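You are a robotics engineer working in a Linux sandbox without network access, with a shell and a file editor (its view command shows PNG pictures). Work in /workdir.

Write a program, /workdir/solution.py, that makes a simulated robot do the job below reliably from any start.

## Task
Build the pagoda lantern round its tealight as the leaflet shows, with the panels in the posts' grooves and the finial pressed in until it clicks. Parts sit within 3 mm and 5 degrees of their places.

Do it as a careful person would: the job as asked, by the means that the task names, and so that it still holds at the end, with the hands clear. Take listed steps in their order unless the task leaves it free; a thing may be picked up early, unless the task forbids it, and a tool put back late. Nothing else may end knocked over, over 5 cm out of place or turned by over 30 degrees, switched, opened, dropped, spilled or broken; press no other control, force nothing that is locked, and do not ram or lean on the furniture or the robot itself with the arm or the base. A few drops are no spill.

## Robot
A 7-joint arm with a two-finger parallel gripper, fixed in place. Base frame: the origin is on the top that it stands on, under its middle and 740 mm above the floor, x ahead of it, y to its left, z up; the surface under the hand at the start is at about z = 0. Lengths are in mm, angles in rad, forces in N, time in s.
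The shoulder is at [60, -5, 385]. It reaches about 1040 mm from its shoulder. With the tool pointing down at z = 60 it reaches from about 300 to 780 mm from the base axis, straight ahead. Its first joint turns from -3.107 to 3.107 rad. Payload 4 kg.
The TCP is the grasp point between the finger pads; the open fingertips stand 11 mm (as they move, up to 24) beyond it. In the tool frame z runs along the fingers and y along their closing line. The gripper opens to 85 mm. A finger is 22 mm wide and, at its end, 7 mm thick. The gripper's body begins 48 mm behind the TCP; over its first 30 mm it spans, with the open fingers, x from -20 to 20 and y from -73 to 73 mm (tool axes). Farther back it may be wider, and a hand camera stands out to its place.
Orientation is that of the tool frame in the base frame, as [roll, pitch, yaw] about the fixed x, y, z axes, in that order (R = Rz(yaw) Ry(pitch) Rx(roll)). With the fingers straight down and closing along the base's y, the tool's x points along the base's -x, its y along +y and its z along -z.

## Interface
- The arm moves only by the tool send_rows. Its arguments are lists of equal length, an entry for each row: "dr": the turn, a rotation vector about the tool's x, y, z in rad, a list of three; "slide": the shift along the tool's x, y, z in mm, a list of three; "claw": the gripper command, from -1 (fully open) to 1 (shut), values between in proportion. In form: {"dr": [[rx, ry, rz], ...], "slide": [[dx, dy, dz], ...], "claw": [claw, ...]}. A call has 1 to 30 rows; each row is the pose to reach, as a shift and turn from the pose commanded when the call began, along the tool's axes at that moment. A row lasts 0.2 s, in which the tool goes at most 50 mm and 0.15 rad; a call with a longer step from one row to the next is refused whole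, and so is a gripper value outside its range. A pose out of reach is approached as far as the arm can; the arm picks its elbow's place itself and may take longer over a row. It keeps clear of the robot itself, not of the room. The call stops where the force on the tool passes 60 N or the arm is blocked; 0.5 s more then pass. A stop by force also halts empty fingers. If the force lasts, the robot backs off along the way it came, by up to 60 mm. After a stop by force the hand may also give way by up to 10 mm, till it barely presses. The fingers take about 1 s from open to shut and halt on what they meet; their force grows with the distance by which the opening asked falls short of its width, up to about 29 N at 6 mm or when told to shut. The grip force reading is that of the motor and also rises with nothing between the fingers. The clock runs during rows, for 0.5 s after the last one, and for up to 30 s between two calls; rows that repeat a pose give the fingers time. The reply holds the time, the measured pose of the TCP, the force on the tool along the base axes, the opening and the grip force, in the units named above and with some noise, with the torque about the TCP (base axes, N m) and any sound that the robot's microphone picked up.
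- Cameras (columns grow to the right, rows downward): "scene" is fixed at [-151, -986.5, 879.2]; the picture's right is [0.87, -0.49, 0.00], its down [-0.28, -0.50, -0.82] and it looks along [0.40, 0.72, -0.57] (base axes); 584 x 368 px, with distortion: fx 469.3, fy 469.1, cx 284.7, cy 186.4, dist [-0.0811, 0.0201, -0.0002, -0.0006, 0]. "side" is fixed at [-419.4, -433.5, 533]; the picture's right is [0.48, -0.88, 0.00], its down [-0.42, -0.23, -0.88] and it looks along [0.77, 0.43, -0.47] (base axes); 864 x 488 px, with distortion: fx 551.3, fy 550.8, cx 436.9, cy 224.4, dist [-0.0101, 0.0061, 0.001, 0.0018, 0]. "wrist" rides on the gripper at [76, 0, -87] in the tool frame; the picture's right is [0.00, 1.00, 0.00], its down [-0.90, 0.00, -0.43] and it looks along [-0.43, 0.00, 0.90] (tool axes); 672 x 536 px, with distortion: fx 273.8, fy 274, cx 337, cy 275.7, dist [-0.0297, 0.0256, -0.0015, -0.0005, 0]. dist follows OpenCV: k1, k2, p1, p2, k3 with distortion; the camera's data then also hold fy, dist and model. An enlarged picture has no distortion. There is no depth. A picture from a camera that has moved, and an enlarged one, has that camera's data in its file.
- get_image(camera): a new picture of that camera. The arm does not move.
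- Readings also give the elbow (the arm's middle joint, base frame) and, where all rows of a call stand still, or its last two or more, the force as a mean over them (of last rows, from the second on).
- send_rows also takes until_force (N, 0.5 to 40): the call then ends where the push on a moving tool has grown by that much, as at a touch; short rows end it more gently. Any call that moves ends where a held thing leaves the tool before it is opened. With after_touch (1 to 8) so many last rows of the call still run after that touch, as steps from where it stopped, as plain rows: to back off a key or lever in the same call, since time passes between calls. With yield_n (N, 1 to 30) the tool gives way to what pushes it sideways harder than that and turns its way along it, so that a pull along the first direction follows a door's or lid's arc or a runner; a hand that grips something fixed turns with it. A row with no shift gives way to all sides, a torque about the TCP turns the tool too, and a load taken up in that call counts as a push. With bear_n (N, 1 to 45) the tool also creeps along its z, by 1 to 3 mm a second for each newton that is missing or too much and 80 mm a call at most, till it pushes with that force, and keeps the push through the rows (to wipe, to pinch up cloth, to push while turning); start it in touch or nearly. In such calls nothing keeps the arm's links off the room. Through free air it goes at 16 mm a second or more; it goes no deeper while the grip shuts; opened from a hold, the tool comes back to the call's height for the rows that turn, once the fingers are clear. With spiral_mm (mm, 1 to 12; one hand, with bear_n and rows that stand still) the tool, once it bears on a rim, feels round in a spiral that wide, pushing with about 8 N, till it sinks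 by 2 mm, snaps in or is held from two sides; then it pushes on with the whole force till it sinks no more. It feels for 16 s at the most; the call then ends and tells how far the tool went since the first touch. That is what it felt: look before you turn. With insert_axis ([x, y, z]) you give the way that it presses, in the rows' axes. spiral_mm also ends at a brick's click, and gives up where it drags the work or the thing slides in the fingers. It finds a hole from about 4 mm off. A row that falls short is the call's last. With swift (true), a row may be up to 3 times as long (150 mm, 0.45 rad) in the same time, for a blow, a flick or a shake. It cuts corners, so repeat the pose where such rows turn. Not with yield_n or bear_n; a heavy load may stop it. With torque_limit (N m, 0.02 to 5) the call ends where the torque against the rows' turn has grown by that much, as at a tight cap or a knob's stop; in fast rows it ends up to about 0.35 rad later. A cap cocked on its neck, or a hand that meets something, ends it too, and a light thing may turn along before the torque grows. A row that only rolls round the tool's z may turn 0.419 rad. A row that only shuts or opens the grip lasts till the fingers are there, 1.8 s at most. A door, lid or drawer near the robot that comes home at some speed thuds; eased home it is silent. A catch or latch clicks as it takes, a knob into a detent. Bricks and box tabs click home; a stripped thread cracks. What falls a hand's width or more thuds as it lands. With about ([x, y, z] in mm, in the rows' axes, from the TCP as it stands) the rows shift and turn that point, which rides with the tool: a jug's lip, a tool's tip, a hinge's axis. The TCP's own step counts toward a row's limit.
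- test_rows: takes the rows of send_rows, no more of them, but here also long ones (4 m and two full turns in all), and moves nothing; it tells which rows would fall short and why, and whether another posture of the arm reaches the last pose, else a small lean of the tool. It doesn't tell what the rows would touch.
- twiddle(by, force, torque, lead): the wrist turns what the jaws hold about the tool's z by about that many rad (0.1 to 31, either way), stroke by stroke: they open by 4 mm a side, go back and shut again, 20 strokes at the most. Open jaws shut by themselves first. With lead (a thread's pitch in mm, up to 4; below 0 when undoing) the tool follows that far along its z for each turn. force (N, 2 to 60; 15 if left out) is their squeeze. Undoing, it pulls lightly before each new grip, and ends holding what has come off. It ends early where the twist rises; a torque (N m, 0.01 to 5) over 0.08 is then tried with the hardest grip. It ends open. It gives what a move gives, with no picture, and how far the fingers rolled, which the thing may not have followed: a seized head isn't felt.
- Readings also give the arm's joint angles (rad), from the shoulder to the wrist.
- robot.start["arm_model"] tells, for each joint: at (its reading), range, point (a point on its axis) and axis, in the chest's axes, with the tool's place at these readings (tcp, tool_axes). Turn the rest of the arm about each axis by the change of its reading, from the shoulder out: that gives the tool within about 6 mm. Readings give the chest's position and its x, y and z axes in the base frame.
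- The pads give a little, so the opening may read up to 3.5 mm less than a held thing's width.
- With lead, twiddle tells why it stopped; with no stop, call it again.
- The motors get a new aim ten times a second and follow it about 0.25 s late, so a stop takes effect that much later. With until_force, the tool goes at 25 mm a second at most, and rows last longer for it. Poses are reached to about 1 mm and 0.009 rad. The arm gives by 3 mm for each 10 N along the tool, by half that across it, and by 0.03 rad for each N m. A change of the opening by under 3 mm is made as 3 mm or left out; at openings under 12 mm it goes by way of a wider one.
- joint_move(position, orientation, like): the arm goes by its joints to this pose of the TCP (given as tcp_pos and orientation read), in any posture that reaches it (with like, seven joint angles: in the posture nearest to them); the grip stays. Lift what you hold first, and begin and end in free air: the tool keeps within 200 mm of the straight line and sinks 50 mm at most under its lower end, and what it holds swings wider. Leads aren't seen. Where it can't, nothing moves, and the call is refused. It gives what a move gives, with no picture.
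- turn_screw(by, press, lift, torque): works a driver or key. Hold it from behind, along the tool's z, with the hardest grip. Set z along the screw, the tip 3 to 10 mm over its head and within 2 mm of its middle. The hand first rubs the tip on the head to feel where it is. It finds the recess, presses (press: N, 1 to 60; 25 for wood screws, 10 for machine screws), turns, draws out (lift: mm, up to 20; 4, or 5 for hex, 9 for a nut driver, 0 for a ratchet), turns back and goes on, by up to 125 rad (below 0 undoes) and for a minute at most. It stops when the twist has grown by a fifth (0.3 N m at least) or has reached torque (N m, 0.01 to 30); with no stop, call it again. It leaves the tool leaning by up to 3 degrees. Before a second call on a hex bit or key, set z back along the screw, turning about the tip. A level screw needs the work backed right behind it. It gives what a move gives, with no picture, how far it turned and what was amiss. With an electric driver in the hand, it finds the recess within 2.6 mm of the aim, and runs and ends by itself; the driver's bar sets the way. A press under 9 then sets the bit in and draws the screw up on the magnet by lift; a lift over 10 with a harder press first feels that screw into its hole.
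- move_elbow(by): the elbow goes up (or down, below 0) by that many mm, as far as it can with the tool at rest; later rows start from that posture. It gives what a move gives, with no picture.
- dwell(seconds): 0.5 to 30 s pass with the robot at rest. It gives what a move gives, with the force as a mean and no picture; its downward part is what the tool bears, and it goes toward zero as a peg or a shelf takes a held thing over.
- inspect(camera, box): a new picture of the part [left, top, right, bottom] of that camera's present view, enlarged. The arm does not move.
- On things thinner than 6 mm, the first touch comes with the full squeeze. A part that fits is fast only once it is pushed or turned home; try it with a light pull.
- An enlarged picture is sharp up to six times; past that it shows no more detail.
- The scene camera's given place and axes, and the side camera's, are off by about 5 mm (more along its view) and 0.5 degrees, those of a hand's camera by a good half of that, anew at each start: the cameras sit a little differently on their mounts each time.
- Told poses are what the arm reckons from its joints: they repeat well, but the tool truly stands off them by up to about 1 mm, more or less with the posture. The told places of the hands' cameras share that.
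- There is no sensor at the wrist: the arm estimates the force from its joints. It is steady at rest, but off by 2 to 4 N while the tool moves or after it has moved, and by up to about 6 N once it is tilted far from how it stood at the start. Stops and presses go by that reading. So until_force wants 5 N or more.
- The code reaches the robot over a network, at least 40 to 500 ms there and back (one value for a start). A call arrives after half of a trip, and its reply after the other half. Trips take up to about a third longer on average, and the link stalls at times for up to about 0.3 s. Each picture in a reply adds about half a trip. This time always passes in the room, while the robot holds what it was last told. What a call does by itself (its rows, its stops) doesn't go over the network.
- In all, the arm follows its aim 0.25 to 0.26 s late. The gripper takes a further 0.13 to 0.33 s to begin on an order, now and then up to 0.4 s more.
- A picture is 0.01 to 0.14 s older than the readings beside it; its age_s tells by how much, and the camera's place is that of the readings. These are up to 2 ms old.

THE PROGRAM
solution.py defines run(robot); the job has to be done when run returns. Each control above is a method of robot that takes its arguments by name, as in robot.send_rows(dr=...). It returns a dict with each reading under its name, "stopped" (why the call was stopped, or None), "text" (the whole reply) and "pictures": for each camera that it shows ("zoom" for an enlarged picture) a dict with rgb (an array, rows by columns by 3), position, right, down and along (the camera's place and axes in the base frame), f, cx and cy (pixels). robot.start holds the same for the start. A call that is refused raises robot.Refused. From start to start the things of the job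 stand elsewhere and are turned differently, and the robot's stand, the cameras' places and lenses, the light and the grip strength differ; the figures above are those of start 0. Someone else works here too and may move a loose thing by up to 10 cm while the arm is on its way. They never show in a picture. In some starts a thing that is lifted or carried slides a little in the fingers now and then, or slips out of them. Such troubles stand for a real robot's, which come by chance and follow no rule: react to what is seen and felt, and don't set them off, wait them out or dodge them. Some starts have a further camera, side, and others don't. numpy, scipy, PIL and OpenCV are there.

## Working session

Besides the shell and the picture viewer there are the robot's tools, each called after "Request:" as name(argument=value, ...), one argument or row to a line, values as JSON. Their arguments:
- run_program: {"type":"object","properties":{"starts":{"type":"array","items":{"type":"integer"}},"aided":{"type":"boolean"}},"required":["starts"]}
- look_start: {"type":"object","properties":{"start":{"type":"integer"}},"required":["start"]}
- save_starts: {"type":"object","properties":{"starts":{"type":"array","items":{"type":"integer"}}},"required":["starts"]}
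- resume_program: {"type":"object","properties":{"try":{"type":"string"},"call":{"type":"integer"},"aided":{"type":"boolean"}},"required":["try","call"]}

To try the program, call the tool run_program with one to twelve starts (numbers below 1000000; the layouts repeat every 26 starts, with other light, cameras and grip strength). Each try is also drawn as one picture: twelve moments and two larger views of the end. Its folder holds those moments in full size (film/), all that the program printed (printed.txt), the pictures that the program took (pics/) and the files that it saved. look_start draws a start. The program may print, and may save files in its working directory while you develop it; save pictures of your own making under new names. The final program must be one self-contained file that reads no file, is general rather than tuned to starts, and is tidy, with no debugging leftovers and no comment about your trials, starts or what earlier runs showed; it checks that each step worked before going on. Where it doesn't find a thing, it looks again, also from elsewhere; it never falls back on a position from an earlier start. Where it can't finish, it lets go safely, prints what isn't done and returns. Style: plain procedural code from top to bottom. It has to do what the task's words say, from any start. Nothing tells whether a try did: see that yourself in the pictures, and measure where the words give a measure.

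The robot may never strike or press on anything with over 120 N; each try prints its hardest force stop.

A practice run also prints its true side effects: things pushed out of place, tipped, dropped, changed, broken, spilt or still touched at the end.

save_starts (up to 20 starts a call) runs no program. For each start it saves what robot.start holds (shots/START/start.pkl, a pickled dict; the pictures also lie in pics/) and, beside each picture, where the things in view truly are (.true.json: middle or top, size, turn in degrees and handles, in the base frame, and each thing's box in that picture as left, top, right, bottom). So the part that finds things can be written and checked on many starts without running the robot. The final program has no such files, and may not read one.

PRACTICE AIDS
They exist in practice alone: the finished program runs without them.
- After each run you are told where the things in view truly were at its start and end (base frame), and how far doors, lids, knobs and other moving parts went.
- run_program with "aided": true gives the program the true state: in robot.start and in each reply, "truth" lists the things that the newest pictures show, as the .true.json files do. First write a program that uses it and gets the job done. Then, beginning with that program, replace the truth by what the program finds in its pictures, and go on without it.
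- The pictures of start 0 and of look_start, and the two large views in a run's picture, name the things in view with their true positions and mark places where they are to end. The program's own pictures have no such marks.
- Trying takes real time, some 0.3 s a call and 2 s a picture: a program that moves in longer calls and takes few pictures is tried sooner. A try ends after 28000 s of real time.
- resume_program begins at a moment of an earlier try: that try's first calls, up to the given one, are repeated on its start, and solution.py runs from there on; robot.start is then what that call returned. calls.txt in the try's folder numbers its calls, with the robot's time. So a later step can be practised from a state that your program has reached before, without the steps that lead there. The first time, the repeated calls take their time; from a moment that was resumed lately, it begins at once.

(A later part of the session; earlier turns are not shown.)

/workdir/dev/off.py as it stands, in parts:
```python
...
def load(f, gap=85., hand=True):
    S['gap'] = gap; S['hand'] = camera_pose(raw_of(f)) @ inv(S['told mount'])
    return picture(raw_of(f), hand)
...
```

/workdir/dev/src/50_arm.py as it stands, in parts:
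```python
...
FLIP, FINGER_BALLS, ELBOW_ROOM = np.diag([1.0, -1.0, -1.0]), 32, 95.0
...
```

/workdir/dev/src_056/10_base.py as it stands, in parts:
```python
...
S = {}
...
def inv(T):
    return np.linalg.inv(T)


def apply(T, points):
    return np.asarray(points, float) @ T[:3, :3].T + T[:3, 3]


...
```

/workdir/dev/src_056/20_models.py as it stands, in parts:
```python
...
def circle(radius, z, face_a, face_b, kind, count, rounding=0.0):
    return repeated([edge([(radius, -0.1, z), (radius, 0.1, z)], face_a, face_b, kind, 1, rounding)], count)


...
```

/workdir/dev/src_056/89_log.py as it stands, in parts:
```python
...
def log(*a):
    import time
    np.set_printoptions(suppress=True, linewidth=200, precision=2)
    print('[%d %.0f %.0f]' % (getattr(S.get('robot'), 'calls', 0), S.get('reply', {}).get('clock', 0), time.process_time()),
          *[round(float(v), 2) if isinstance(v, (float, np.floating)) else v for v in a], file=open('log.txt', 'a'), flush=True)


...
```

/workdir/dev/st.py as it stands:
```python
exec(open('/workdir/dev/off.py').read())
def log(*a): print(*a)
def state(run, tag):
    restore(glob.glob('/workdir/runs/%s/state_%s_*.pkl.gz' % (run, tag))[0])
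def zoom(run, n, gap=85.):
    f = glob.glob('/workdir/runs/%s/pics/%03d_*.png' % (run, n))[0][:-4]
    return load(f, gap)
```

```bash
cd /workdir; python3 - <<'P'
import glob,collections,numpy as np
pres=collections.defaultdict(list); absn=collections.defaultdict(list); per=collections.defaultdict(list); oks=collections.Counter()
for f in sorted(glob.glob('runs/057_*/log.txt')):
    for l in open(f):
        if 'PROBE' in l:
            w=l.split('PROBE')[1]; a,b=w.split('|'); a=a.split(); done,ok,spin,lean=a[:4]; oks[ok]+=1
            for k,t in enumerate(a[4:]):
                n,s=t.split(':'); pres[n,spin,lean].append(float(s)); per[f[5:17],done,k,n].append(float(s))
            for k,t in enumerate(b.split()):
                n,s=t.split(':'); absn[n,spin,lean].append(float(s))
print(oks)
for k in sorted(set(pres)|set(absn)):
    p,a=np.array(pres.get(k,[np.nan])),np.array(absn.get(k,[np.nan]))
    print(k,len(p),'present min/10%/med',np.percentile(p,[0,10,50]).round(2),'absent med/90%/max',np.percentile(a,[50,90,100]).round(2))
print(sorted((max(v),len(v),k) for k,v in per.items())[:8])
P
```

```text
Counter({'True': 275})
('finial', '-100', '0') 1 present min/10%/med [nan nan nan] absent med/90%/max [0.39 0.54 0.54]
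('finial', '0', '-25') 1 present min/10%/med [nan nan nan] absent med/90%/max [0.37 0.39 0.42]
('finial', '0', '5') 1 present min/10%/med [nan nan nan] absent med/90%/max [0.4  0.45 0.58]
('finial', '100', '0') 1 present min/10%/med [nan nan nan] absent med/90%/max [0.38 0.45 0.47]
('large_roof', '-100', '0') 11 present min/10%/med [0.93 0.95 0.96] absent med/90%/max [nan nan nan]
('large_roof', '0', '-25') 11 present min/10%/med [0.94 0.95 0.99] absent med/90%/max [nan nan nan]
('large_roof', '0', '5') 11 present min/10%/med [0.92 0.94 0.97] absent med/90%/max [nan nan nan]
('large_roof', '100', '0') 11 present min/10%/med [0.94 0.96 0.97] absent med/90%/max [nan nan nan]
('panel', '-100', '0') 60 present min/10%/med [0.68 0.8  0.98] absent med/90%/max [0.38 0.5  0.61]
('panel', '0', '-25') 60 present min/10%/med [0.47 0.76 0.89] absent med/90%/max [0.12 0.44 0.52]
('panel', '0', '5') 60 present min/10%/med [0.55 0.71 0.88] absent med/90%/max [0.19 0.36 0.41]
('panel', '100', '0') 60 present min/10%/med [0.69 0.83 0.95] absent med/90%/max [0.24 0.48 0.6 ]
('post', '-100', '0') 120 present min/10%/med [0.   0.54 0.9 ] absent med/90%/max [0.05 0.16 0.34]
('post', '0', '-25') 120 present min/10%/med [0.   0.   0.88] absent med/90%/max [0.08 0.21 0.37]
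('post', '0', '5') 120 present min/10%/med [0.   0.74 0.88] absent med/90%/max [0.05 0.19 0.38]
('post', '100', '0') 120 present min/10%/med [0.   0.68 0.9 ] absent med/90%/max [0.1  0.24 0.3 ]
('small_roof', '-100', '0') 11 present min/10%/med [0.79 0.81 0.87] absent med/90%/max [0.2  0.24 0.25]
('small_roof', '0', '-25') 11 present min/10%/med [0.8  0.82 0.87] absent med/90%/max [0.27 0.37 0.41]
('small_roof', '0', '5') 11 present min/10%/med [0.81 0.82 0.85] absent med/90%/max [0.17 0.21 0.26]
('small_roof', '100', '0') 10 present min/10%/med [0.81 0.82 0.87] absent med/90%/max [0.19 0.29 0.29]
('tealight', '-100', '0') 36 present min/10%/med [0.92 0.92 0.95] absent med/90%/max [nan nan nan]
('tealight', '0', '-25') 36 present min/10%/med [0.84 0.88 0.92] absent med/90%/max [nan nan nan]
('tealight', '0', '5') 36 present min/10%/med [0.88 0.92 0.94] absent med/90%/max [nan nan nan]
('tealight', '100', '0') 36 present min/10%/med [0.85 0.88 0.94] absent med/90%/max [nan nan nan]
('upper_storey', '-100', '0') 11 present min/10%/med [0.64 0.71 0.78] absent med/90%/max [0.31 0.33 0.35]
('upper_storey', '0', '-25') 11 present min/10%/med [0.78 0.79 0.85] absent med/90%/max [0.93 0.97 0.97]
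('upper_storey', '0', '5') 11 present min/10%/med [0.67 0.68 0.76] absent med/90%/max [0.23 0.26 0.27]
('upper_storey', '100', '0') 11 present min/10%/med [0.64 0.65 0.78] absent med/90%/max [0.3  0.34 0.53]
[(0.76, 4, ('057_start168', '7', 3, 'post')), (0.78, 4, ('057_start188', '11', 0, 'upper_storey')), (0.84, 4, ('057_start158', '11', 0, 'upper_storey')), (0.84, 4, ('057_start160', '11', 0, 'upper_storey')), (0.85, 4, ('057_start160', '8', 2, 'post')), (0.85, 4, ('057_start163', '11', 0, 'upper_storey')), (0.85, 4, ('057_start168', '11', 0, 'upper_storey')), (0.86, 4, ('057_start163', '8', 0, 'post'))]
```

View /workdir/runs/057_start200/film.png

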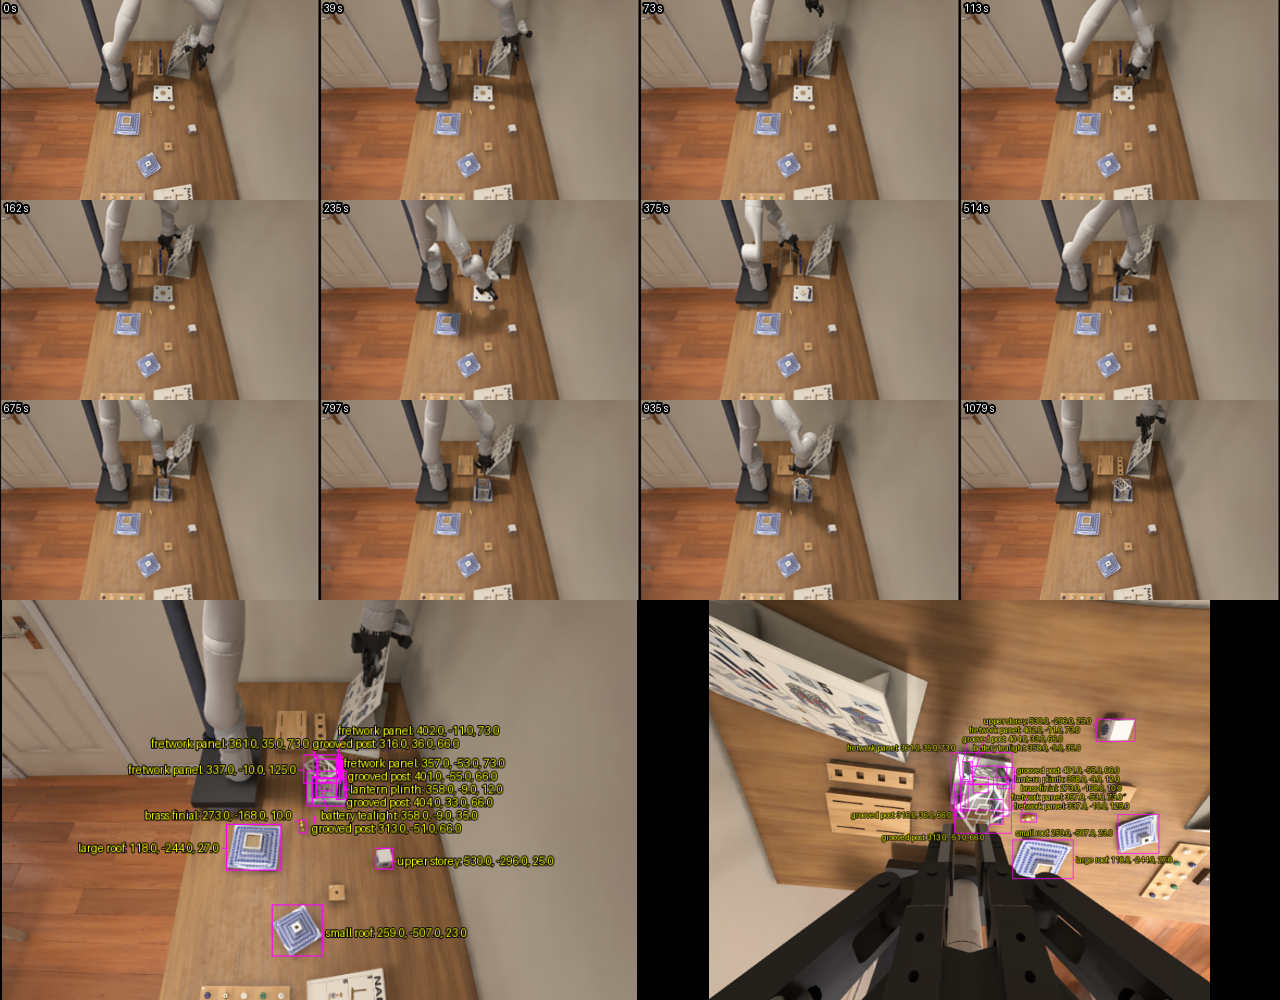

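```bash
cd /workdir; python3 - <<'P'
exec(open('/workdir/dev/st.py').read())
np.set_printoptions(suppress=True,precision=2,linewidth=200)
f=open('runs/057_start200/fits.pkl','rb'); R=[]
while True:
    try: R.append(pickle.load(f))
    except EOFError: break
for r in R:
    if r['calls'] in (421,427,433,439) and 'see_held' in r['frames']:
        g=inv(r['pic']['hand'])@r['found'][0]
        g=FLIP@g[:3,:3], g[:3,3]
        print(r['calls'],r['args'][3],g[1],Rotation.from_matrix(g[0]).as_euler('xyz',degrees=True),round(r['found'][1],2))
P
grep -h -B1 -E "placed panel" runs/05[0-7]*/log.txt | grep lowered | sed 's/[][]/ /g' | awk '{h=$7; b=(h<3)?"<3":(h<30)?"<30":(h<60)?"<60":(h<80)?"<80":(h<90)?"<90":">=90"; n[b]++} END{for(k in n) print k,n[k]}'
grep -B1 -E "placed panel" runs/05[0-7]*/log.txt | grep -A1 -E "lowered \[ *-?[0-9.]+ +-?[0-9.]+ +([3-9]\.|[1-9][0-9]\.)" | sed 's/  */ /g' | cut -c6-140 | grep -v '^$' | head -40; sed -n '425,445p' runs/057_start200/calls.txt | head -0; ls runs/057_start200/pics | grep png | tail -32 | tr '\n' ' '
```

```text
421 (0.5, 0.3, 2, 0.3, 0.8, 0.4) [22.85 -1.26 96.52] [  0.89 -15.07   0.22] 0.46
421 (0.5, 0.3, 2, 0.3, 0.8, 0.4) [ 26.43  -1.52 103.55] [  0.77 -16.19   0.54] 0.62
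421 (0.5, 0.3, 2, 0.3, 0.8, 0.4) [ 26.06  -1.52 107.59] [  0.86 -15.41   0.35] 0.71
421 (0.5, 0.3, 2, 0.3, 0.8, 0.4) [ 25.71  -1.54 111.5 ] [  0.93 -14.61   0.17] 0.6
421 (3, 0.5, 6, 0.5, 7, 1) [ 25.24  -1.72 110.79] [  1.08 -11.99   0.18] 0.76
427 (0.5, 0.3, 2, 0.3, 0.8, 0.4) [ 27.11  -1.33 111.63] [  0.85 -15.34   0.28] 0.54
427 (0.5, 0.3, 2, 0.3, 0.8, 0.4) [ 26.36  -1.29 112.23] [  0.84 -14.88   0.32] 0.54
427 (0.5, 0.3, 2, 0.3, 0.8, 0.4) [ 26.81  -1.34 118.28] [  1.01 -13.85   0.49] 0.69
427 (0.5, 0.3, 2, 0.3, 0.8, 0.4) [ 28.62  -1.42 119.82] [  1.08 -15.05   0.51] 0.64
427 (3, 0.5, 6, 0.5, 7, 1) [ 18.35  -1.54 117.43] [ 1.14 -9.29 -0.01] 0.86
427 (2, 0.3, 0.5, 0.3, 2, 0.4) [ 25.87  -1.34 111.54] [  0.9  -12.23   0.7 ] 0.69
427 (3, 0.5, 0.6, 0.5, 7, 1) [ 25.58  -1.31 111.77] [  0.9  -12.11   0.72] 0.69
433 (0.5, 0.3, 2, 0.3, 0.8, 0.4) [ 24.33  -1.25 116.63] [  0.86 -10.85   0.47] 0.84
433 (0.5, 0.3, 2, 0.3, 0.8, 0.4) [ 24.33  -1.25 116.68] [  0.86 -10.89   0.47] 0.85
433 (0.5, 0.3, 2, 0.3, 0.8, 0.4) [ 27.42  -1.3  120.85] [  0.84 -12.05   0.48] 0.64
433 (0.5, 0.3, 2, 0.3, 0.8, 0.4) [ 28.15  -1.37 124.37] [  0.86 -12.05   0.49] 0.61
433 (3, 0.5, 6, 0.5, 7, 1) [ 24.61  -1.27 117.55] [  0.91 -12.85   0.3 ] 0.91
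433 (2, 0.3, 0.5, 0.3, 2, 0.4) [ 29.34  -1.29 113.41] [  0.78 -14.63   0.53] 0.76
433 (3, 0.5, 0.6, 0.5, 7, 1) [ 29.47  -1.29 113.31] [  0.77 -14.68   0.5 ] 0.76
439 (0.5, 0.3, 2, 0.3, 0.8, 0.4) [ 28.05  -0.86 109.74] [  0.4  -14.48   1.06] 0.57
439 (0.5, 0.3, 2, 0.3, 0.8, 0.4) [ 29.14  -0.87 115.58] [  0.45 -14.     1.29] 0.65
439 (0.5, 0.3, 2, 0.3, 0.8, 0.4) [ 31.15  -1.01 117.32] [  0.52 -15.33   1.14] 0.57
439 (0.5, 0.3, 2, 0.3, 0.8, 0.4) [ 30.94  -0.9  121.55] [  0.44 -14.4    1.33] 0.43
439 (3, 0.5, 6, 0.5, 7, 1) [ 15.22  -1.08 118.58] [ 0.79 -7.22  0.67] 0.86
439 (2, 0.3, 0.5, 0.3, 2, 0.4) [ 26.02  -1.11 112.12] [  0.6  -15.29   0.71] 0.67
439 (3, 0.5, 0.6, 0.5, 7, 1) [ 22.16  -1.19 113.42] [  0.69 -10.01   0.87] 0.69
>=90 1
<3 271
<30 11
<60 4
050_start120/log.txt-[213 500 45] lowered [-0.57 -0.13 8.55] [-0.01 0.07 0.41] True [0.2, -0.1, 0.9]
050_start120/log.txt:[216 504 45] placed panel [-0.07 -0.19 0.64 0.07 -0.08 0.58] 0.98 true None
050_start121/log.txt-[293 634 54] lowered [-0.76 -0.14 5.49] [0.04 0.13 0.37] True [0.7, 0.2, 4.6]
050_start121/log.txt:[296 638 54] placed panel [ 0.44 0.01 -0.28 -0.06 -0.02 -0.09] 1.0 true None
050_start127/log.txt-[293 645 56] lowered [-0.86 0.46 3.82] [0.23 0.23 0.1 ] True [-0.4, -0.8, -0.1]
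050_start127/log.txt:[296 650 56] placed panel [-0.46 0.25 -0.47 -0.11 -0.05 0.04] 0.89 true None
051_start133/log.txt-[254 580 54] lowered [ 0.1 -0.45 4.71] [ 0.01 -0.09 0.27] True [0.9, 1.6, 0.4]
051_start133/log.txt:[257 584 54] placed panel [ 0.31 -0.01 -0.1 0.03 0.13 0.19] 0.98 true None
051_start143/log.txt-[208 517 46] lowered [0.28 1.07 5.58] [ 0. -0.04 -0.05] True [-0.5, -1.7, 0.5]
051_start143/log.txt:[211 522 46] placed panel [ 0.21 -0.35 0.18 0.14 0.11 0.02] 0.99 true None
054_start152/log.txt-[248 565 54] lowered [ 0.28 -0.12 3.67] [0.09 0.37 0.17] True [0.6, 1.2, 1.5]
054_start152/log.txt:[251 570 54] placed panel [ 0.29 0.01 -0.08 -0.04 0.21 0.29] 0.96 true None
055_start159/log.txt-[234 525 54] lowered [-0.22 -0.33 5.24] [-0.08 0.21 -0.12] True [0.0, 1.0, 1.7]
055_start159/log.txt:[237 529 55] placed panel [-0.09 0.12 0.56 -0.17 -0.62 -0.25] 0.92 true None
055_start159/log.txt-[258 581 59] lowered [0.32 0.65 6.76] [-0.08 -0.11 -0.04] True [-1.3, -0.3, 2.0]
055_start159/log.txt:[261 585 59] placed panel [ 0.31 -0.49 -0.23 -0.27 0.25 -0.2 ] 0.87 true None
055_start163/log.txt-[226 488 51] lowered [0.18 0.05 5.27] [ 0.11 0.2 -0.08] True [-0.9, -0.1, 0.9]
055_start163/log.txt:[229 492 51] placed panel [ 0.16 0.07 -0.3 -0.07 0.07 -0.05] 0.93 true None
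056_start168/log.txt-[206 478 46] lowered [-0.54 0.6 4.54] [ 0.07 -0.16 0.15] True [0.9, -0.6, 1.5]
056_start168/log.txt:[209 482 47] placed panel [ 0.26 0.03 0.14 -0.38 0.25 -0.05] 1.0 true None
056_start168/log.txt-[309 759 95] lowered [-0.61 0.67 58.6 ] [ 0.07 0.08 -0.18] False [1.6, -3.1, 3.2]
056_start168/log.txt:[314 771 95] placed panel [ 0.47 -0.05 -1.92 -0.01 -0.62 0.03] 0.15 true None
056_start168/log.txt-[484 1118 149] lowered [ 0.33 -0. 39.41] [ 0.02 -0.07 0.1 ] False [1.3, -2.1, 2.1]
056_start168/log.txt:[487 1122 149] placed panel [ 0.12 0.28 -0.22 0.38 -0.16 -0.14] 1.0 true None
056_start205/log.txt-[358 860 104] lowered [-0.36 -0.1 58.43] [-0.03 -0.36 0.19] False [1.6, -1.9, -0.7]
056_start205/log.txt:[361 865 104] placed panel [-1.68 1.07 0.35 0.95 -0.22 -0.4 ] 0.99 true None
057_start160/log.txt-[326 814 76] lowered [-0.13 -0.41 39.4 ] [-0.1 -0.06 0.54] False [-2.2, -1.6, 1.3]
057_start160/log.txt:[329 818 76] placed panel [ 0.02 -0.96 0.34 -1.34 -0.02 -0. ] 1.0 true None
057_start200/log.txt-[353 766 61] lowered [ 0.24 -0.58 4.76] [ 0.04 -0.12 0.01] True [-1.0, 2.1, 1.4]
057_start200/log.txt:[356 771 61] placed panel [-0.31 0.47 0.68 -0.02 -0.08 -0. ] 0.87 true None
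057_start200/log.txt-[443 921 78] lowered [-2.36 2.09 95.6 ] [ 0.33 0.55 -0.08] True [0.2, 0.6, 1.1]
057_start200/log.txt:[446 926 78] placed panel [ 0.15 0.09 -0.21 -0.39 0.14 0.44] 0.46 true None
438_zoom.png 439_zoom.png 440_zoom.png 441_zoom.png 442_zoom.png 443_zoom.png 444_zoom.png 445_zoom.png 446_zoom.png 449_zoom.png 450_zoom.png 451_zoom.png 452_zoom.png 453_zoom.png 454_zoom.png 455_zoom.png 456_zoom.png 457_zoom.png 463_zoom.png 474_zoom.png 480_zoom.png 487_zoom.png 493_zoom.png 500_zoom.png 504_zoom.png 509_zoom.png 518_zoom.png 530_zoom.png 540_zoom.png 549_zoom.png 557_zoom.png 567_zoom.png 
```

```bash
cd /workdir; python3 - <<'P'
import glob,re,collections
for part in ('panel','post'):
  eps=[]
  for f in sorted(glob.glob('runs/05[0-7]_*/log.txt')):
    cur=None
    for l in open(f):
        l=re.sub(r'\s+',' ',l.replace('[',' ').replace(']',' ')).split(); 
        if len(l)<5: continue
        w=l[3:]
        if w[0]=='take' and w[1]==part: cur=[f[5:17]]; eps.append(cur)
        elif w[0]=='take': cur=None
        elif cur is not None:
            if w[0]=='held': cur.append('h(%s,%s|%s/%s)'%(round(float(w[4])),round(float(w[6])),w[8],max(w[9:])))
            if w[0]=='MISSED': cur.append('M%s%s'%(round(float(w[2]),1),'f'*(len(w)>3)))
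            if w[0]=='LOST': cur.append('LOST')
            if w[0]=='set': cur.append('SET')
            if w[0]=='placed': cur.append('P'+w[8])
  print(part,len(eps),collections.Counter(sum(x[0]=='M' for x in e[1:]) for e in eps))
  for e in eps:
    if sum(x[0]=='M' for x in e[1:])>1 or (part=='panel' and any(x[0]=='M' for x in e[1:])): print(' '.join(e)[:230])
P
```

```text
panel 302 Counter({0: 258, 1: 39, 3: 2, 4: 1, 13: 1, 2: 1})
050_start116 h(10,-1|0.97/0.97) M110.5f h(0,0|0.75/0.92) P0.85
050_start121 h(-14,0|0.97/0.97) M100.2f h(0,0|0.97/0.97) P1.0
050_start127 h(15,-2|0.91/0.91) M115.0f h(1,2|0.86/0.86) P0.89
051_start128 h(10,-1|0.97/0.97) M110.5f h(1,1|0.9/0.99) P0.95
051_start129 h(-4,0|0.73/0.73) M99.8f h(0,1|0.76/0.78) P0.89
051_start136 h(-6,0|0.94/0.94) M99.9f h(0,0|0.94/0.94) P0.98
051_start141 h(-4,-2|0.99/0.99) M100.2f h(0,0|1.0/1.) P0.99
051_start141 h(-5,-1|1.0/1.) M100.5f h(0,0|0.99/0.99) P0.99
051_start143 h(-3,0|0.84/0.9) M99.9f h(0,0|0.86/0.86) P0.97
051_start144 h(5,7|0.78/0.78) M99.9f h(1,-5|0.75/0.81) M103.8 h(1,0|0.6/0.66) M100.2 h(0,0|0.68/0.75) M100.5 h(-1,-1|0.64/0.66) P1.0
051_start145 h(-4,0|0.9/0.9) M99.9f h(0,0|0.9/0.9) P1.0
051_start148 h(2,-2|0.86/0.86) M99.4f h(0,-1|0.82/0.86) M99.6 h(0,1|0.89/0.89) M99.8 h(-1,2|0.86/0.9) P1.0
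051_start150 h(-4,0|0.99/0.99) M99.9f h(0,0|0.97/0.97) P0.98
054_start151 h(-4,0|0.98/0.98) M99.6f h(0,0|0.98/0.98) P0.98
054_start151 h(4,1|1.0/1.) M103.2f h(0,0|0.99/1.) P0.98
054_start152 h(3,-3|0.89/0.89) M99.4f h(0,0|0.88/0.88) P0.96
054_start157 h(10,-1|0.94/0.94) M109.6f h(0,0|0.81/0.9) P0.97
054_start170 h(-3,0|0.88/0.97) M101.0f h(0,1|0.93/0.93) P0.96
055_start159 h(4,-2|0.93/0.93) M117.6f h(0,1|0.83/0.93) P0.92
055_start159 h(-7,0|0.9/0.91) M99.4f h(-1,0|0.78/0.78) P0.87
055_start160 h(-6,0|0.85/0.9) M99.9f h(0,0|0.89/0.89) P0.99
055_start160 h(13,-1|0.94/0.94) M113.2f h(0,1|0.8/0.86) P0.98
055_start163 h(-6,-8|0.71/0.71) M89.6f h(0,9|0.88/0.88) P0.93
055_start193 h(-11,-1|0.82/0.82) M97.9f h(0,-4|0.91/0.92) P0.89
055_start206 h(16,6|0.86/0.86) M109.8f h(0,2|0.84/0.85) P0.92
056_start168 h(1,0|0.33/0.33) M58.9f h(0,0|0.26/0.29) P0.15 P0.34
056_start171 h(-5,1|0.99/0.99) M100.1f h(0,0|0.98/0.98) P1.0
056_start171 h(-3,0|0.97/0.97) M100.0f h(0,0|0.99/0.99) P1.0
056_start171 h(-15,0|0.97/0.99) M100.8f h(1,0|0.97/0.98) P0.99
056_start172 h(-2,-2|0.83/0.83) M100.5f h(0,0|0.79/0.81) P0.94
056_start205 h(0,-1|0.87/0.87) M96.4 h(0,0|0.74/0.76) M94.4f h(0,0|0.81/0.93) M99.5 h(0,0|0.8/0.89) M99.7 h(0,0|0.85/0.9) M100.1 h(0,0|0.83/0.92) M99.7 h(0,0|0.76/0.82) M100.0 h(0,0|0.81/0.83) M99.5 h(0,0|0.76/0.91) M100.3 h(0,0|0
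056_start219 h(17,-1|0.97/0.97) M117.3f h(1,1|0.79/0.81) P0.98
056_start219 h(-3,1|0.88/0.88) M96.0f h(1,1|0.82/0.82) P1.0
056_start232 h(10,-2|0.97/0.97) M109.5f h(1,-1|0.89/0.89) P0.97
057_start157 h(8,-1|0.94/0.94) M107.5f h(0,1|0.83/0.95) P0.99
057_start160 h(3,0|0.97/0.97) M101.4f h(0,0|0.95/1.) P0.99
057_start160 h(-6,-1|0.9/0.96) M99.7f h(0,0|0.86/0.92) P0.95
057_start160 h(-4,0|0.84/0.87) M99.6f h(0,0|0.9/0.93) P0.99
057_start163 h(-16,0|0.81/0.81) M101.0f h(0,0|0.77/0.87) P0.92
057_start168 h(-2,0|0.78/0.86) M99.8f h(0,0|0.86/0.86) P0.98
057_start168 h(6,4|0.79/0.79) M102.3f h(1,-1|0.76/0.8) M101.3 h(0,-2|0.69/0.75) P0.96
057_start172 h(-17,-2|0.86/0.86) M92.1f h(0,-1|0.77/0.82) P0.99
057_start172 h(-19,0|0.87/0.87) M100.2f h(0,0|0.9/0.91) P0.77
057_start200 h(-13,0|0.71/0.76) M103.9f h(0,-3|0.69/0.86) M102.1 h(0,2|0.76/0.91) M98.4 h(0,1|0.67/0.86) P0.46 P0.72
post 286 Counter({0: 264, 1: 21, 2: 1})
050_start125 h(0,-1|0.98/0.98) M15.8 h(0,0|0.94/0.95) M13.6 h(-2,0|0.96/0.96) P0.95
```

```bash
cd /workdir; cat dev/src/55_spot.py; sed 's/  */ /g' runs/056_start205/log.txt | sed -n '/MISSED panel 96.4/,$p' | grep -E "held|MISSED|lowered|set down|placed|take" | cut -c1-130 | head -24
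```

```text
# ---------------------------------------------------------------- finding parts in wide pictures
# How a part may rest: its pose, how far a turn changes its looks, and a level slice through it
# as its colour, its height, the half sizes of its outline and those of a hole in it.

RESTS = {
    'plinth': [(pose(), 90, 'pale', 24, (68, 68), (15, 15))],
    'tealight': [(pose(), 0, 'pale', 15, (17, 17), (0, 0))],
    'post': [(pose(z=RACK_FLOOR), 0, 'navy', 105, (8, 8), (0, 0))],
    'panel': [(pose(z=RACK_FLOOR), 180, 'pale', 102, (39, 3), (0, 0))],
    'large roof': [(pose(), 90, 'blue', 14, (76, 76), (22, 22))],
    'upper storey': [(pose(), 90, 'pale', 48, (21, 21), (0, 0))],
    'small roof': [(pose(), 90, 'blue', 12, (50, 50), (10, 10))],
    'finial': [(pose(-20.6, 0, 16.3, pitch=105), 180, 'gold', 10, (17, 8), (0, 0))],
    'holder': [(pose(), 0, 'pit', 18, (3, 3), (0, 0))]}
SLICE = 2.5
# The poses in which a part rests on bare table.
LIES = {'plinth': [pose()], 'tealight': [pose(), pose(-8, 0, 19, pitch=90)], 'post': [pose(), pose(-58, 0, 8, pitch=90)],
        'panel': [pose(0, 49, 1.5, roll=90)], 'large roof': [pose()], 'upper storey': [pose(), pose(-25, 0, 21, pitch=90)],
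        'small roof': [pose()], 'finial': [RESTS['finial'][0][0]]}


def level_slice(pics, paint, z):
    """How much each place at that height shows the colour, as a mean over the pictures."""
    size = int(MAP_CELLS[1] * CELL / SLICE), int(MAP_CELLS[0] * CELL / SLICE)
    total, count = np.zeros(size[::-1], np.float32), np.zeros(size[::-1], np.float32)
    plane = np.array([[0, SLICE, MAP_CORNER[0]], [SLICE, 0, MAP_CORNER[1]], [0, 0, z], [0, 0, 1]])
    for pic in map(slimmed, pics):
        lens = np.array([[pic['f'], 0, pic['centre'][0]], [0, pic['f'], pic['centre'][1]], [0, 0, 1]])
        to_pixels = lens @ (inv(eye(pic)) @ plane)[:3]
        ahead = np.add.outer(to_pixels[2, 1] * np.arange(size[1]), to_pixels[2, 0] * np.arange(size[0])) + to_pixels[2, 2] > 0
        mask = unmasked(pic)
        both = cv2.warpPerspective(np.dstack([colour(pic, paint) * mask, mask]), to_pixels, size,
                                   flags=cv2.INTER_LINEAR | cv2.WARP_INVERSE_MAP)
        total += both[..., 0] * ahead
        count += both[..., 1] * ahead
    return np.where(count > 0.5, total / np.maximum(count, 0.5), 0.2).astype(np.float32)


def likeness(level, outer, hole, yaw):
    """By how much the colour within the outline passes that beside it and in its hole."""
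    reach = int((norm(np.array(outer)) + 16) / SLICE)
    steps = np.arange(-reach, reach + 1) * SLICE
    local = np.stack(np.meshgrid(steps, steps, indexing='ij'), axis=-1) @ pose(yaw=yaw)[:2, :2]
    beyond = np.abs(local) - outer
    in_hole = (np.abs(local) < hole).all(axis=2)
    zones = [(beyond <= 0).all(axis=2) & ~in_hole] + [in_hole] * (hole[0] > 0)
    zones += [(beyond[..., 1 - i] <= 3) & (beyond[..., i] > 3) & (beyond[..., i] < 13) & (s * local[..., i] > 0)
              for i in (0, 1) for s in (1, -1)]
    means = np.array([cv2.filter2D(level, -1, (zone / zone.sum()).astype(np.float32)) for zone in zones])
    return means[0] - 0.6 * means[1:].max(axis=0) - 0.4 * means[1:].mean(axis=0)


def guesses(pics, name, count, near=None, radius=0.0, floor=0.0):
    """The poses at which the pictures' colours look most like the part, as (score, pose)."""
    ground = grid_points(SLICE)
    distance = norm(ground - SHOULDER * (1, 1, 0))
    allowed = (distance < 880) & (ground[..., 0] - SHOULDER[0] > -0.5 * distance) & (np.kron(S['walls'], np.ones((4, 4))) > 0)
    allowed &= (np.abs(ground[..., :2] - PLATE[:2]) > PLATE[3:5] - 10).any(axis=2)
    if near is not None:
        allowed &= norm(ground[..., :2] - near[:2]) < radius
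    for other in S['things']:
        if other is not S['held']:
            close = allowed & (norm(ground - other['pose'][:3, 3] * (1, 1, 0)) < 130)
            allowed[close] = box_distance(ground[close], other['pose'], hull(other['name']) + (0, 0, 0, 0, 0, 300)) > 4
    found = []
    for rest, period, paint, z, outer, hole in RESTS[name]:
        level = level_slice(pics, paint, floor + z)
        best, best_yaw = np.zeros_like(level), np.zeros_like(level)
        for yaw in np.arange(0, max(period, 1), 7.5):
            score = likeness(level, outer, hole, yaw)
            better = allowed & (score > best)
            best[better], best_yaw[better] = score[better], yaw
        for _ in range(count):
            i, j = np.unravel_index(best.argmax(), best.shape)
            if best[i, j] > 0.12:
                found.append((float(best[i, j]), pose(*ground[i, j, :2], floor, best_yaw[i, j]) @ rest))
            best[norm(ground - ground[i, j]) < max(max(outer), 22)] = 0
    return sorted(found, key=lambda guess: -guess[0])[:count]


def fresh_colour(pic, name):
    """Above 0 where the picture shows the part's colour, below 0 where it doesn't, and 0 where the
    view is barred or something known has that colour."""
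    paint, shown = MODELS[name]['colour'], unmasked(pic)
    known = np.zeros_like(shown)
    uv = project(pic, MAP_CORNER + np.argwhere(S['distance'] == 0) * CELL)
    known[tuple(np.rint(uv[within(pic, uv)]).astype(int).T[::-1])] = 1
    known = cv2.dilate(known, np.ones((17, 17)))
    for thing in S['things']:
        if thing['name'] != 'holder' and (paint in ('pale', MODELS[thing['name']]['colour']) or 'roof' in thing['name']):
            for box in apply(thing['pose'], corners(hull(thing['name']) + (0, 0, 0, 2, 2, 2))):
                fill_box(known, pic, box, 1)
    value = colour(pic, paint) - 0.45
    return np.where(value > 0, value * (1 - known), 1.5 * value) * shown


def fallen_guesses(pics, name, near, radius, step):
    """Poses of any tilt at which the part would cover the most of its colour that nothing known accounts for."""
    rng, fields = np.random.default_rng(0), [fresh_colour(slimmed(pic), name) for pic in pics]

    def evidence(points):
        total, views = 0, 0
        for pic, field in zip(pics, fields):
            uv = project(pic, points)
            seen = within(pic, uv)
            total, views = total + lookup(field, uv) * seen, views + seen
        return total / np.maximum(views, 3)

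    def merit(R, t):
        points = inner @ R.as_matrix().transpose(0, 2, 1) + t[:, None]
        lowest = points[..., 2].min(axis=1)
        return evidence(points).mean(axis=1) - 0.02 * np.maximum(1 - lowest, 0) - 0.004 * np.maximum(lowest - 30, 0)

    ground = grid_points(step).reshape(-1, 3)
    ground = ground[(norm(ground[:, :2] - near[:2]) < radius) & (mapped(S['walls'], ground) > 0)]
    seeds = np.vstack([ground + z * Z for z in np.arange(step / 2, 130, step)])
    weights = np.maximum(np.concatenate([evidence(some) for some in np.array_split(seeds, 4)]) - 0.12, 0) ** 2
    if not weights.any():
        return []
    inner = box_edges(hull(name) - (0, 0, 0, 2.5, 2.5, 2.5) * (hull(name) > 3), 9)
    inner = inner[rng.permutation(len(inner))[:48]]
    centre, count = inner.mean(axis=0), 24000
    inner -= centre
    level = Rotation.from_matrix([rest[:3, :3] for rest in LIES[name]])[rng.integers(len(LIES[name]), size=count // 2)]
    R = Rotation.concatenate([Rotation.from_rotvec(rng.uniform(0, 2 * np.pi, (count // 2, 1)) * Z) * level,
                              Rotation.from_quat(rng.normal(size=(count // 2, 4)))])
    t = rng.choice(seeds, count, p=weights / weights.sum()) - R.apply(inner[rng.integers(len(inner), size=count)])
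    kept = np.argsort(-np.concatenate([merit(R[k:k + 6000], t[k:k + 6000]) for k in range(0, count, 6000)]))[:200]
    R, t = R[kept], t[kept]
    for scale in (10, 8, 6, 4, 3, 2, 1.5):
        change = rng.normal(size=(200, 40, 6)) * scale * (np.arange(40) / 40)[:, None]
        R = Rotation.from_rotvec(change[..., 3:].reshape(-1, 3) / norm(inner).max()) * R[np.repeat(np.arange(200), 40)]
        t = (t[:, None] + change[..., :3]).reshape(-1, 3)
        merits = merit(R, t).reshape(200, 40)
        kept = np.arange(200) * 40 + merits.argmax(axis=1)
        R, t, merits = R[kept], t[kept], merits.max(axis=1)
    found = []
    for k in np.argsort(-merits):
        T = twist(np.r_[t[k], R[k].as_rotvec()]) @ pose(*-centre)
        points = apply(T, inner + centre)
        if merits[k] > 0.05 and all(norm(points[:, None] - other).min(axis=1).max() > 3 * step for _, other in found):
            found.append((T, points))
    return [T for T, _ in found[:8]]
[227 528 49] MISSED panel 96.4 
[230 534 49] held panel [ 0.1 -0.01 -0.47] [0.03 0.17 0. ] 0.74 [0.74 0.76 0.6 0.58 0.76]
[233 544 50] lowered [ 0.08 0.21 95.22] [-0.01 -0.16 0.14] True [-0.3, 0.3, -0.4]
[234 545 50] lowered [-0.33 0.26 94.42] [-0.28 0.13 -0.04] True [-0.1, 0.5, -1.0]
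[234 545 50] MISSED panel 94.42 feeling
[237 550 51] held panel [-0.04 0. -0.01] [-0.08 0.23 0.09] 0.81 [0.81 0.71 0.71 0.7 0.93 0.81 0.79]
[240 560 52] lowered [-0.29 -0.26 99.54] [-0.23 0.19 -0.05] True [1.0, 2.1, -0.5]
[240 560 52] MISSED panel 99.54 
[243 565 53] held panel [ 0.28 -0.06 -0.05] [-0.03 -0.16 0.04] 0.8 [0.8 0.72 0.73 0.67 0.89 0.8 0.8 ]
[246 575 54] lowered [ 0.79 0.51 99.65] [0.04 0.44 0.1 ] True [-0.3, -0.9, 0.3]
[246 575 54] MISSED panel 99.65 
[249 580 56] held panel [ 0.59 -0.09 -0.04] [-0.08 -0.35 0.02] 0.85 [0.85 0.74 0.74 0.65 0.9 0.85 0.87]
[252 590 56] lowered [ -1.12 0.22 100.1 ] [-0.23 0.36 -0.2 ] True [0.1, -0.5, 1.1]
[252 590 56] MISSED panel 100.1 
[255 595 58] held panel [ 0.36 -0. -0.02] [ 0. -0.17 0. ] 0.83 [0.84 0.72 0.72 0.62 0.92 0.83 0.84]
[258 604 58] lowered [ 0.36 1.31 99.72] [-0.01 0.24 -0.16] True [-0.2, -0.6, -0.2]
[258 604 58] MISSED panel 99.72 
[261 609 59] held panel [ 0.3 -0.01 -0.04] [ 0.01 -0.13 -0. ] 0.76 [0.76 0.68 0.67 0.64 0.82 0.76 0.75]
[264 619 60] lowered [-0.38 -0.56 99.97] [ 0.04 0.18 -0.11] True [0.7, 0.4, 1.7]
[264 619 60] MISSED panel 99.97 
[267 624 61] held panel [ 0.28 0.01 -0.01] [-0.02 -0.12 0.03] 0.81 [0.81 0.7 0.66 0.57 0.8 0.81 0.83]
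[270 634 62] lowered [ 2.69 0.69 99.5 ] [ 0.01 0.02 -0.1 ] True [0.5, -0.9, -0.4]
[270 634 62] MISSED panel 99.5 
[273 639 63] held panel [ 0.33 0. -0.04] [ 0.02 -0.22 0.02] 0.76 [0.77 0.67 0.66 0.59 0.91 0.76 0.76]
```

```bash
cd /workdir; python3 - <<'P'
exec(open('/workdir/dev/st.py').read())
np.set_printoptions(suppress=True,precision=2,linewidth=200)
import json
def recs(run):
    f=open('runs/%s/fits.pkl'%run,'rb'); R=[]
    while True:
        try: R.append(pickle.load(f))
        except EOFError: return R
def picfile(run,call):
    calls=[l.split() for l in open('runs/%s/calls.txt'%run)]
    n=sum(c[3] in ('inspect','get_image') for c in calls if c[0].isdigit() and int(c[0])<=call)
    fs=sorted(f for f in glob.glob('runs/%s/pics/*.png'%run) if '/000_' not in f)
    return fs[n-1]
ims=[]
for run,cs in (('057_start200',(421,427,439)),('056_start205',(230,237,243))):
    R=recs(run)
    for c in cs:
        rs=[r for r in R if r['calls']==c and 'see_held' in r['frames']]
        if not rs: print('none',run,c,sorted({r['calls'] for r in R if 'see_held' in r['frames']})); continue
        im=cv2.imread(picfile(run,c)); k=640/im.shape[1]; im=cv2.resize(im,None,fx=k,fy=k); S['mount']=rs[0]['mount']; S.setdefault('told mount',S['mount'])
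        for r,col in ((rs[4],(0,0,255)),(rs[5] if len(rs)>5 else rs[2],(0,255,0))):
            P=apply(r['found'][0],[(-39.5,0,0),(39.5,0,0),(39.5,0,98),(-39.5,0,98)])
            C=apply(inv(r['pic']['hand']@r['mount']),np.linspace(P,np.roll(P,-1,0),30).reshape(-1,3)); C=C[C[:,2]>5]
            for u in (C[:,:2]/C[:,2:]*r['pic']['f']+r['pic']['centre'])*k: cv2.circle(im,tuple(int(v) for v in u),1,col,-1)
        ims.append(cv2.resize(im,(640,510)))
while len(ims)<6: ims.append(ims[0]*0)
cv2.imwrite('out/a.png',np.vstack([np.hstack(ims[:3]),np.hstack(ims[3:])]))
P
```

```text
(no output)
```

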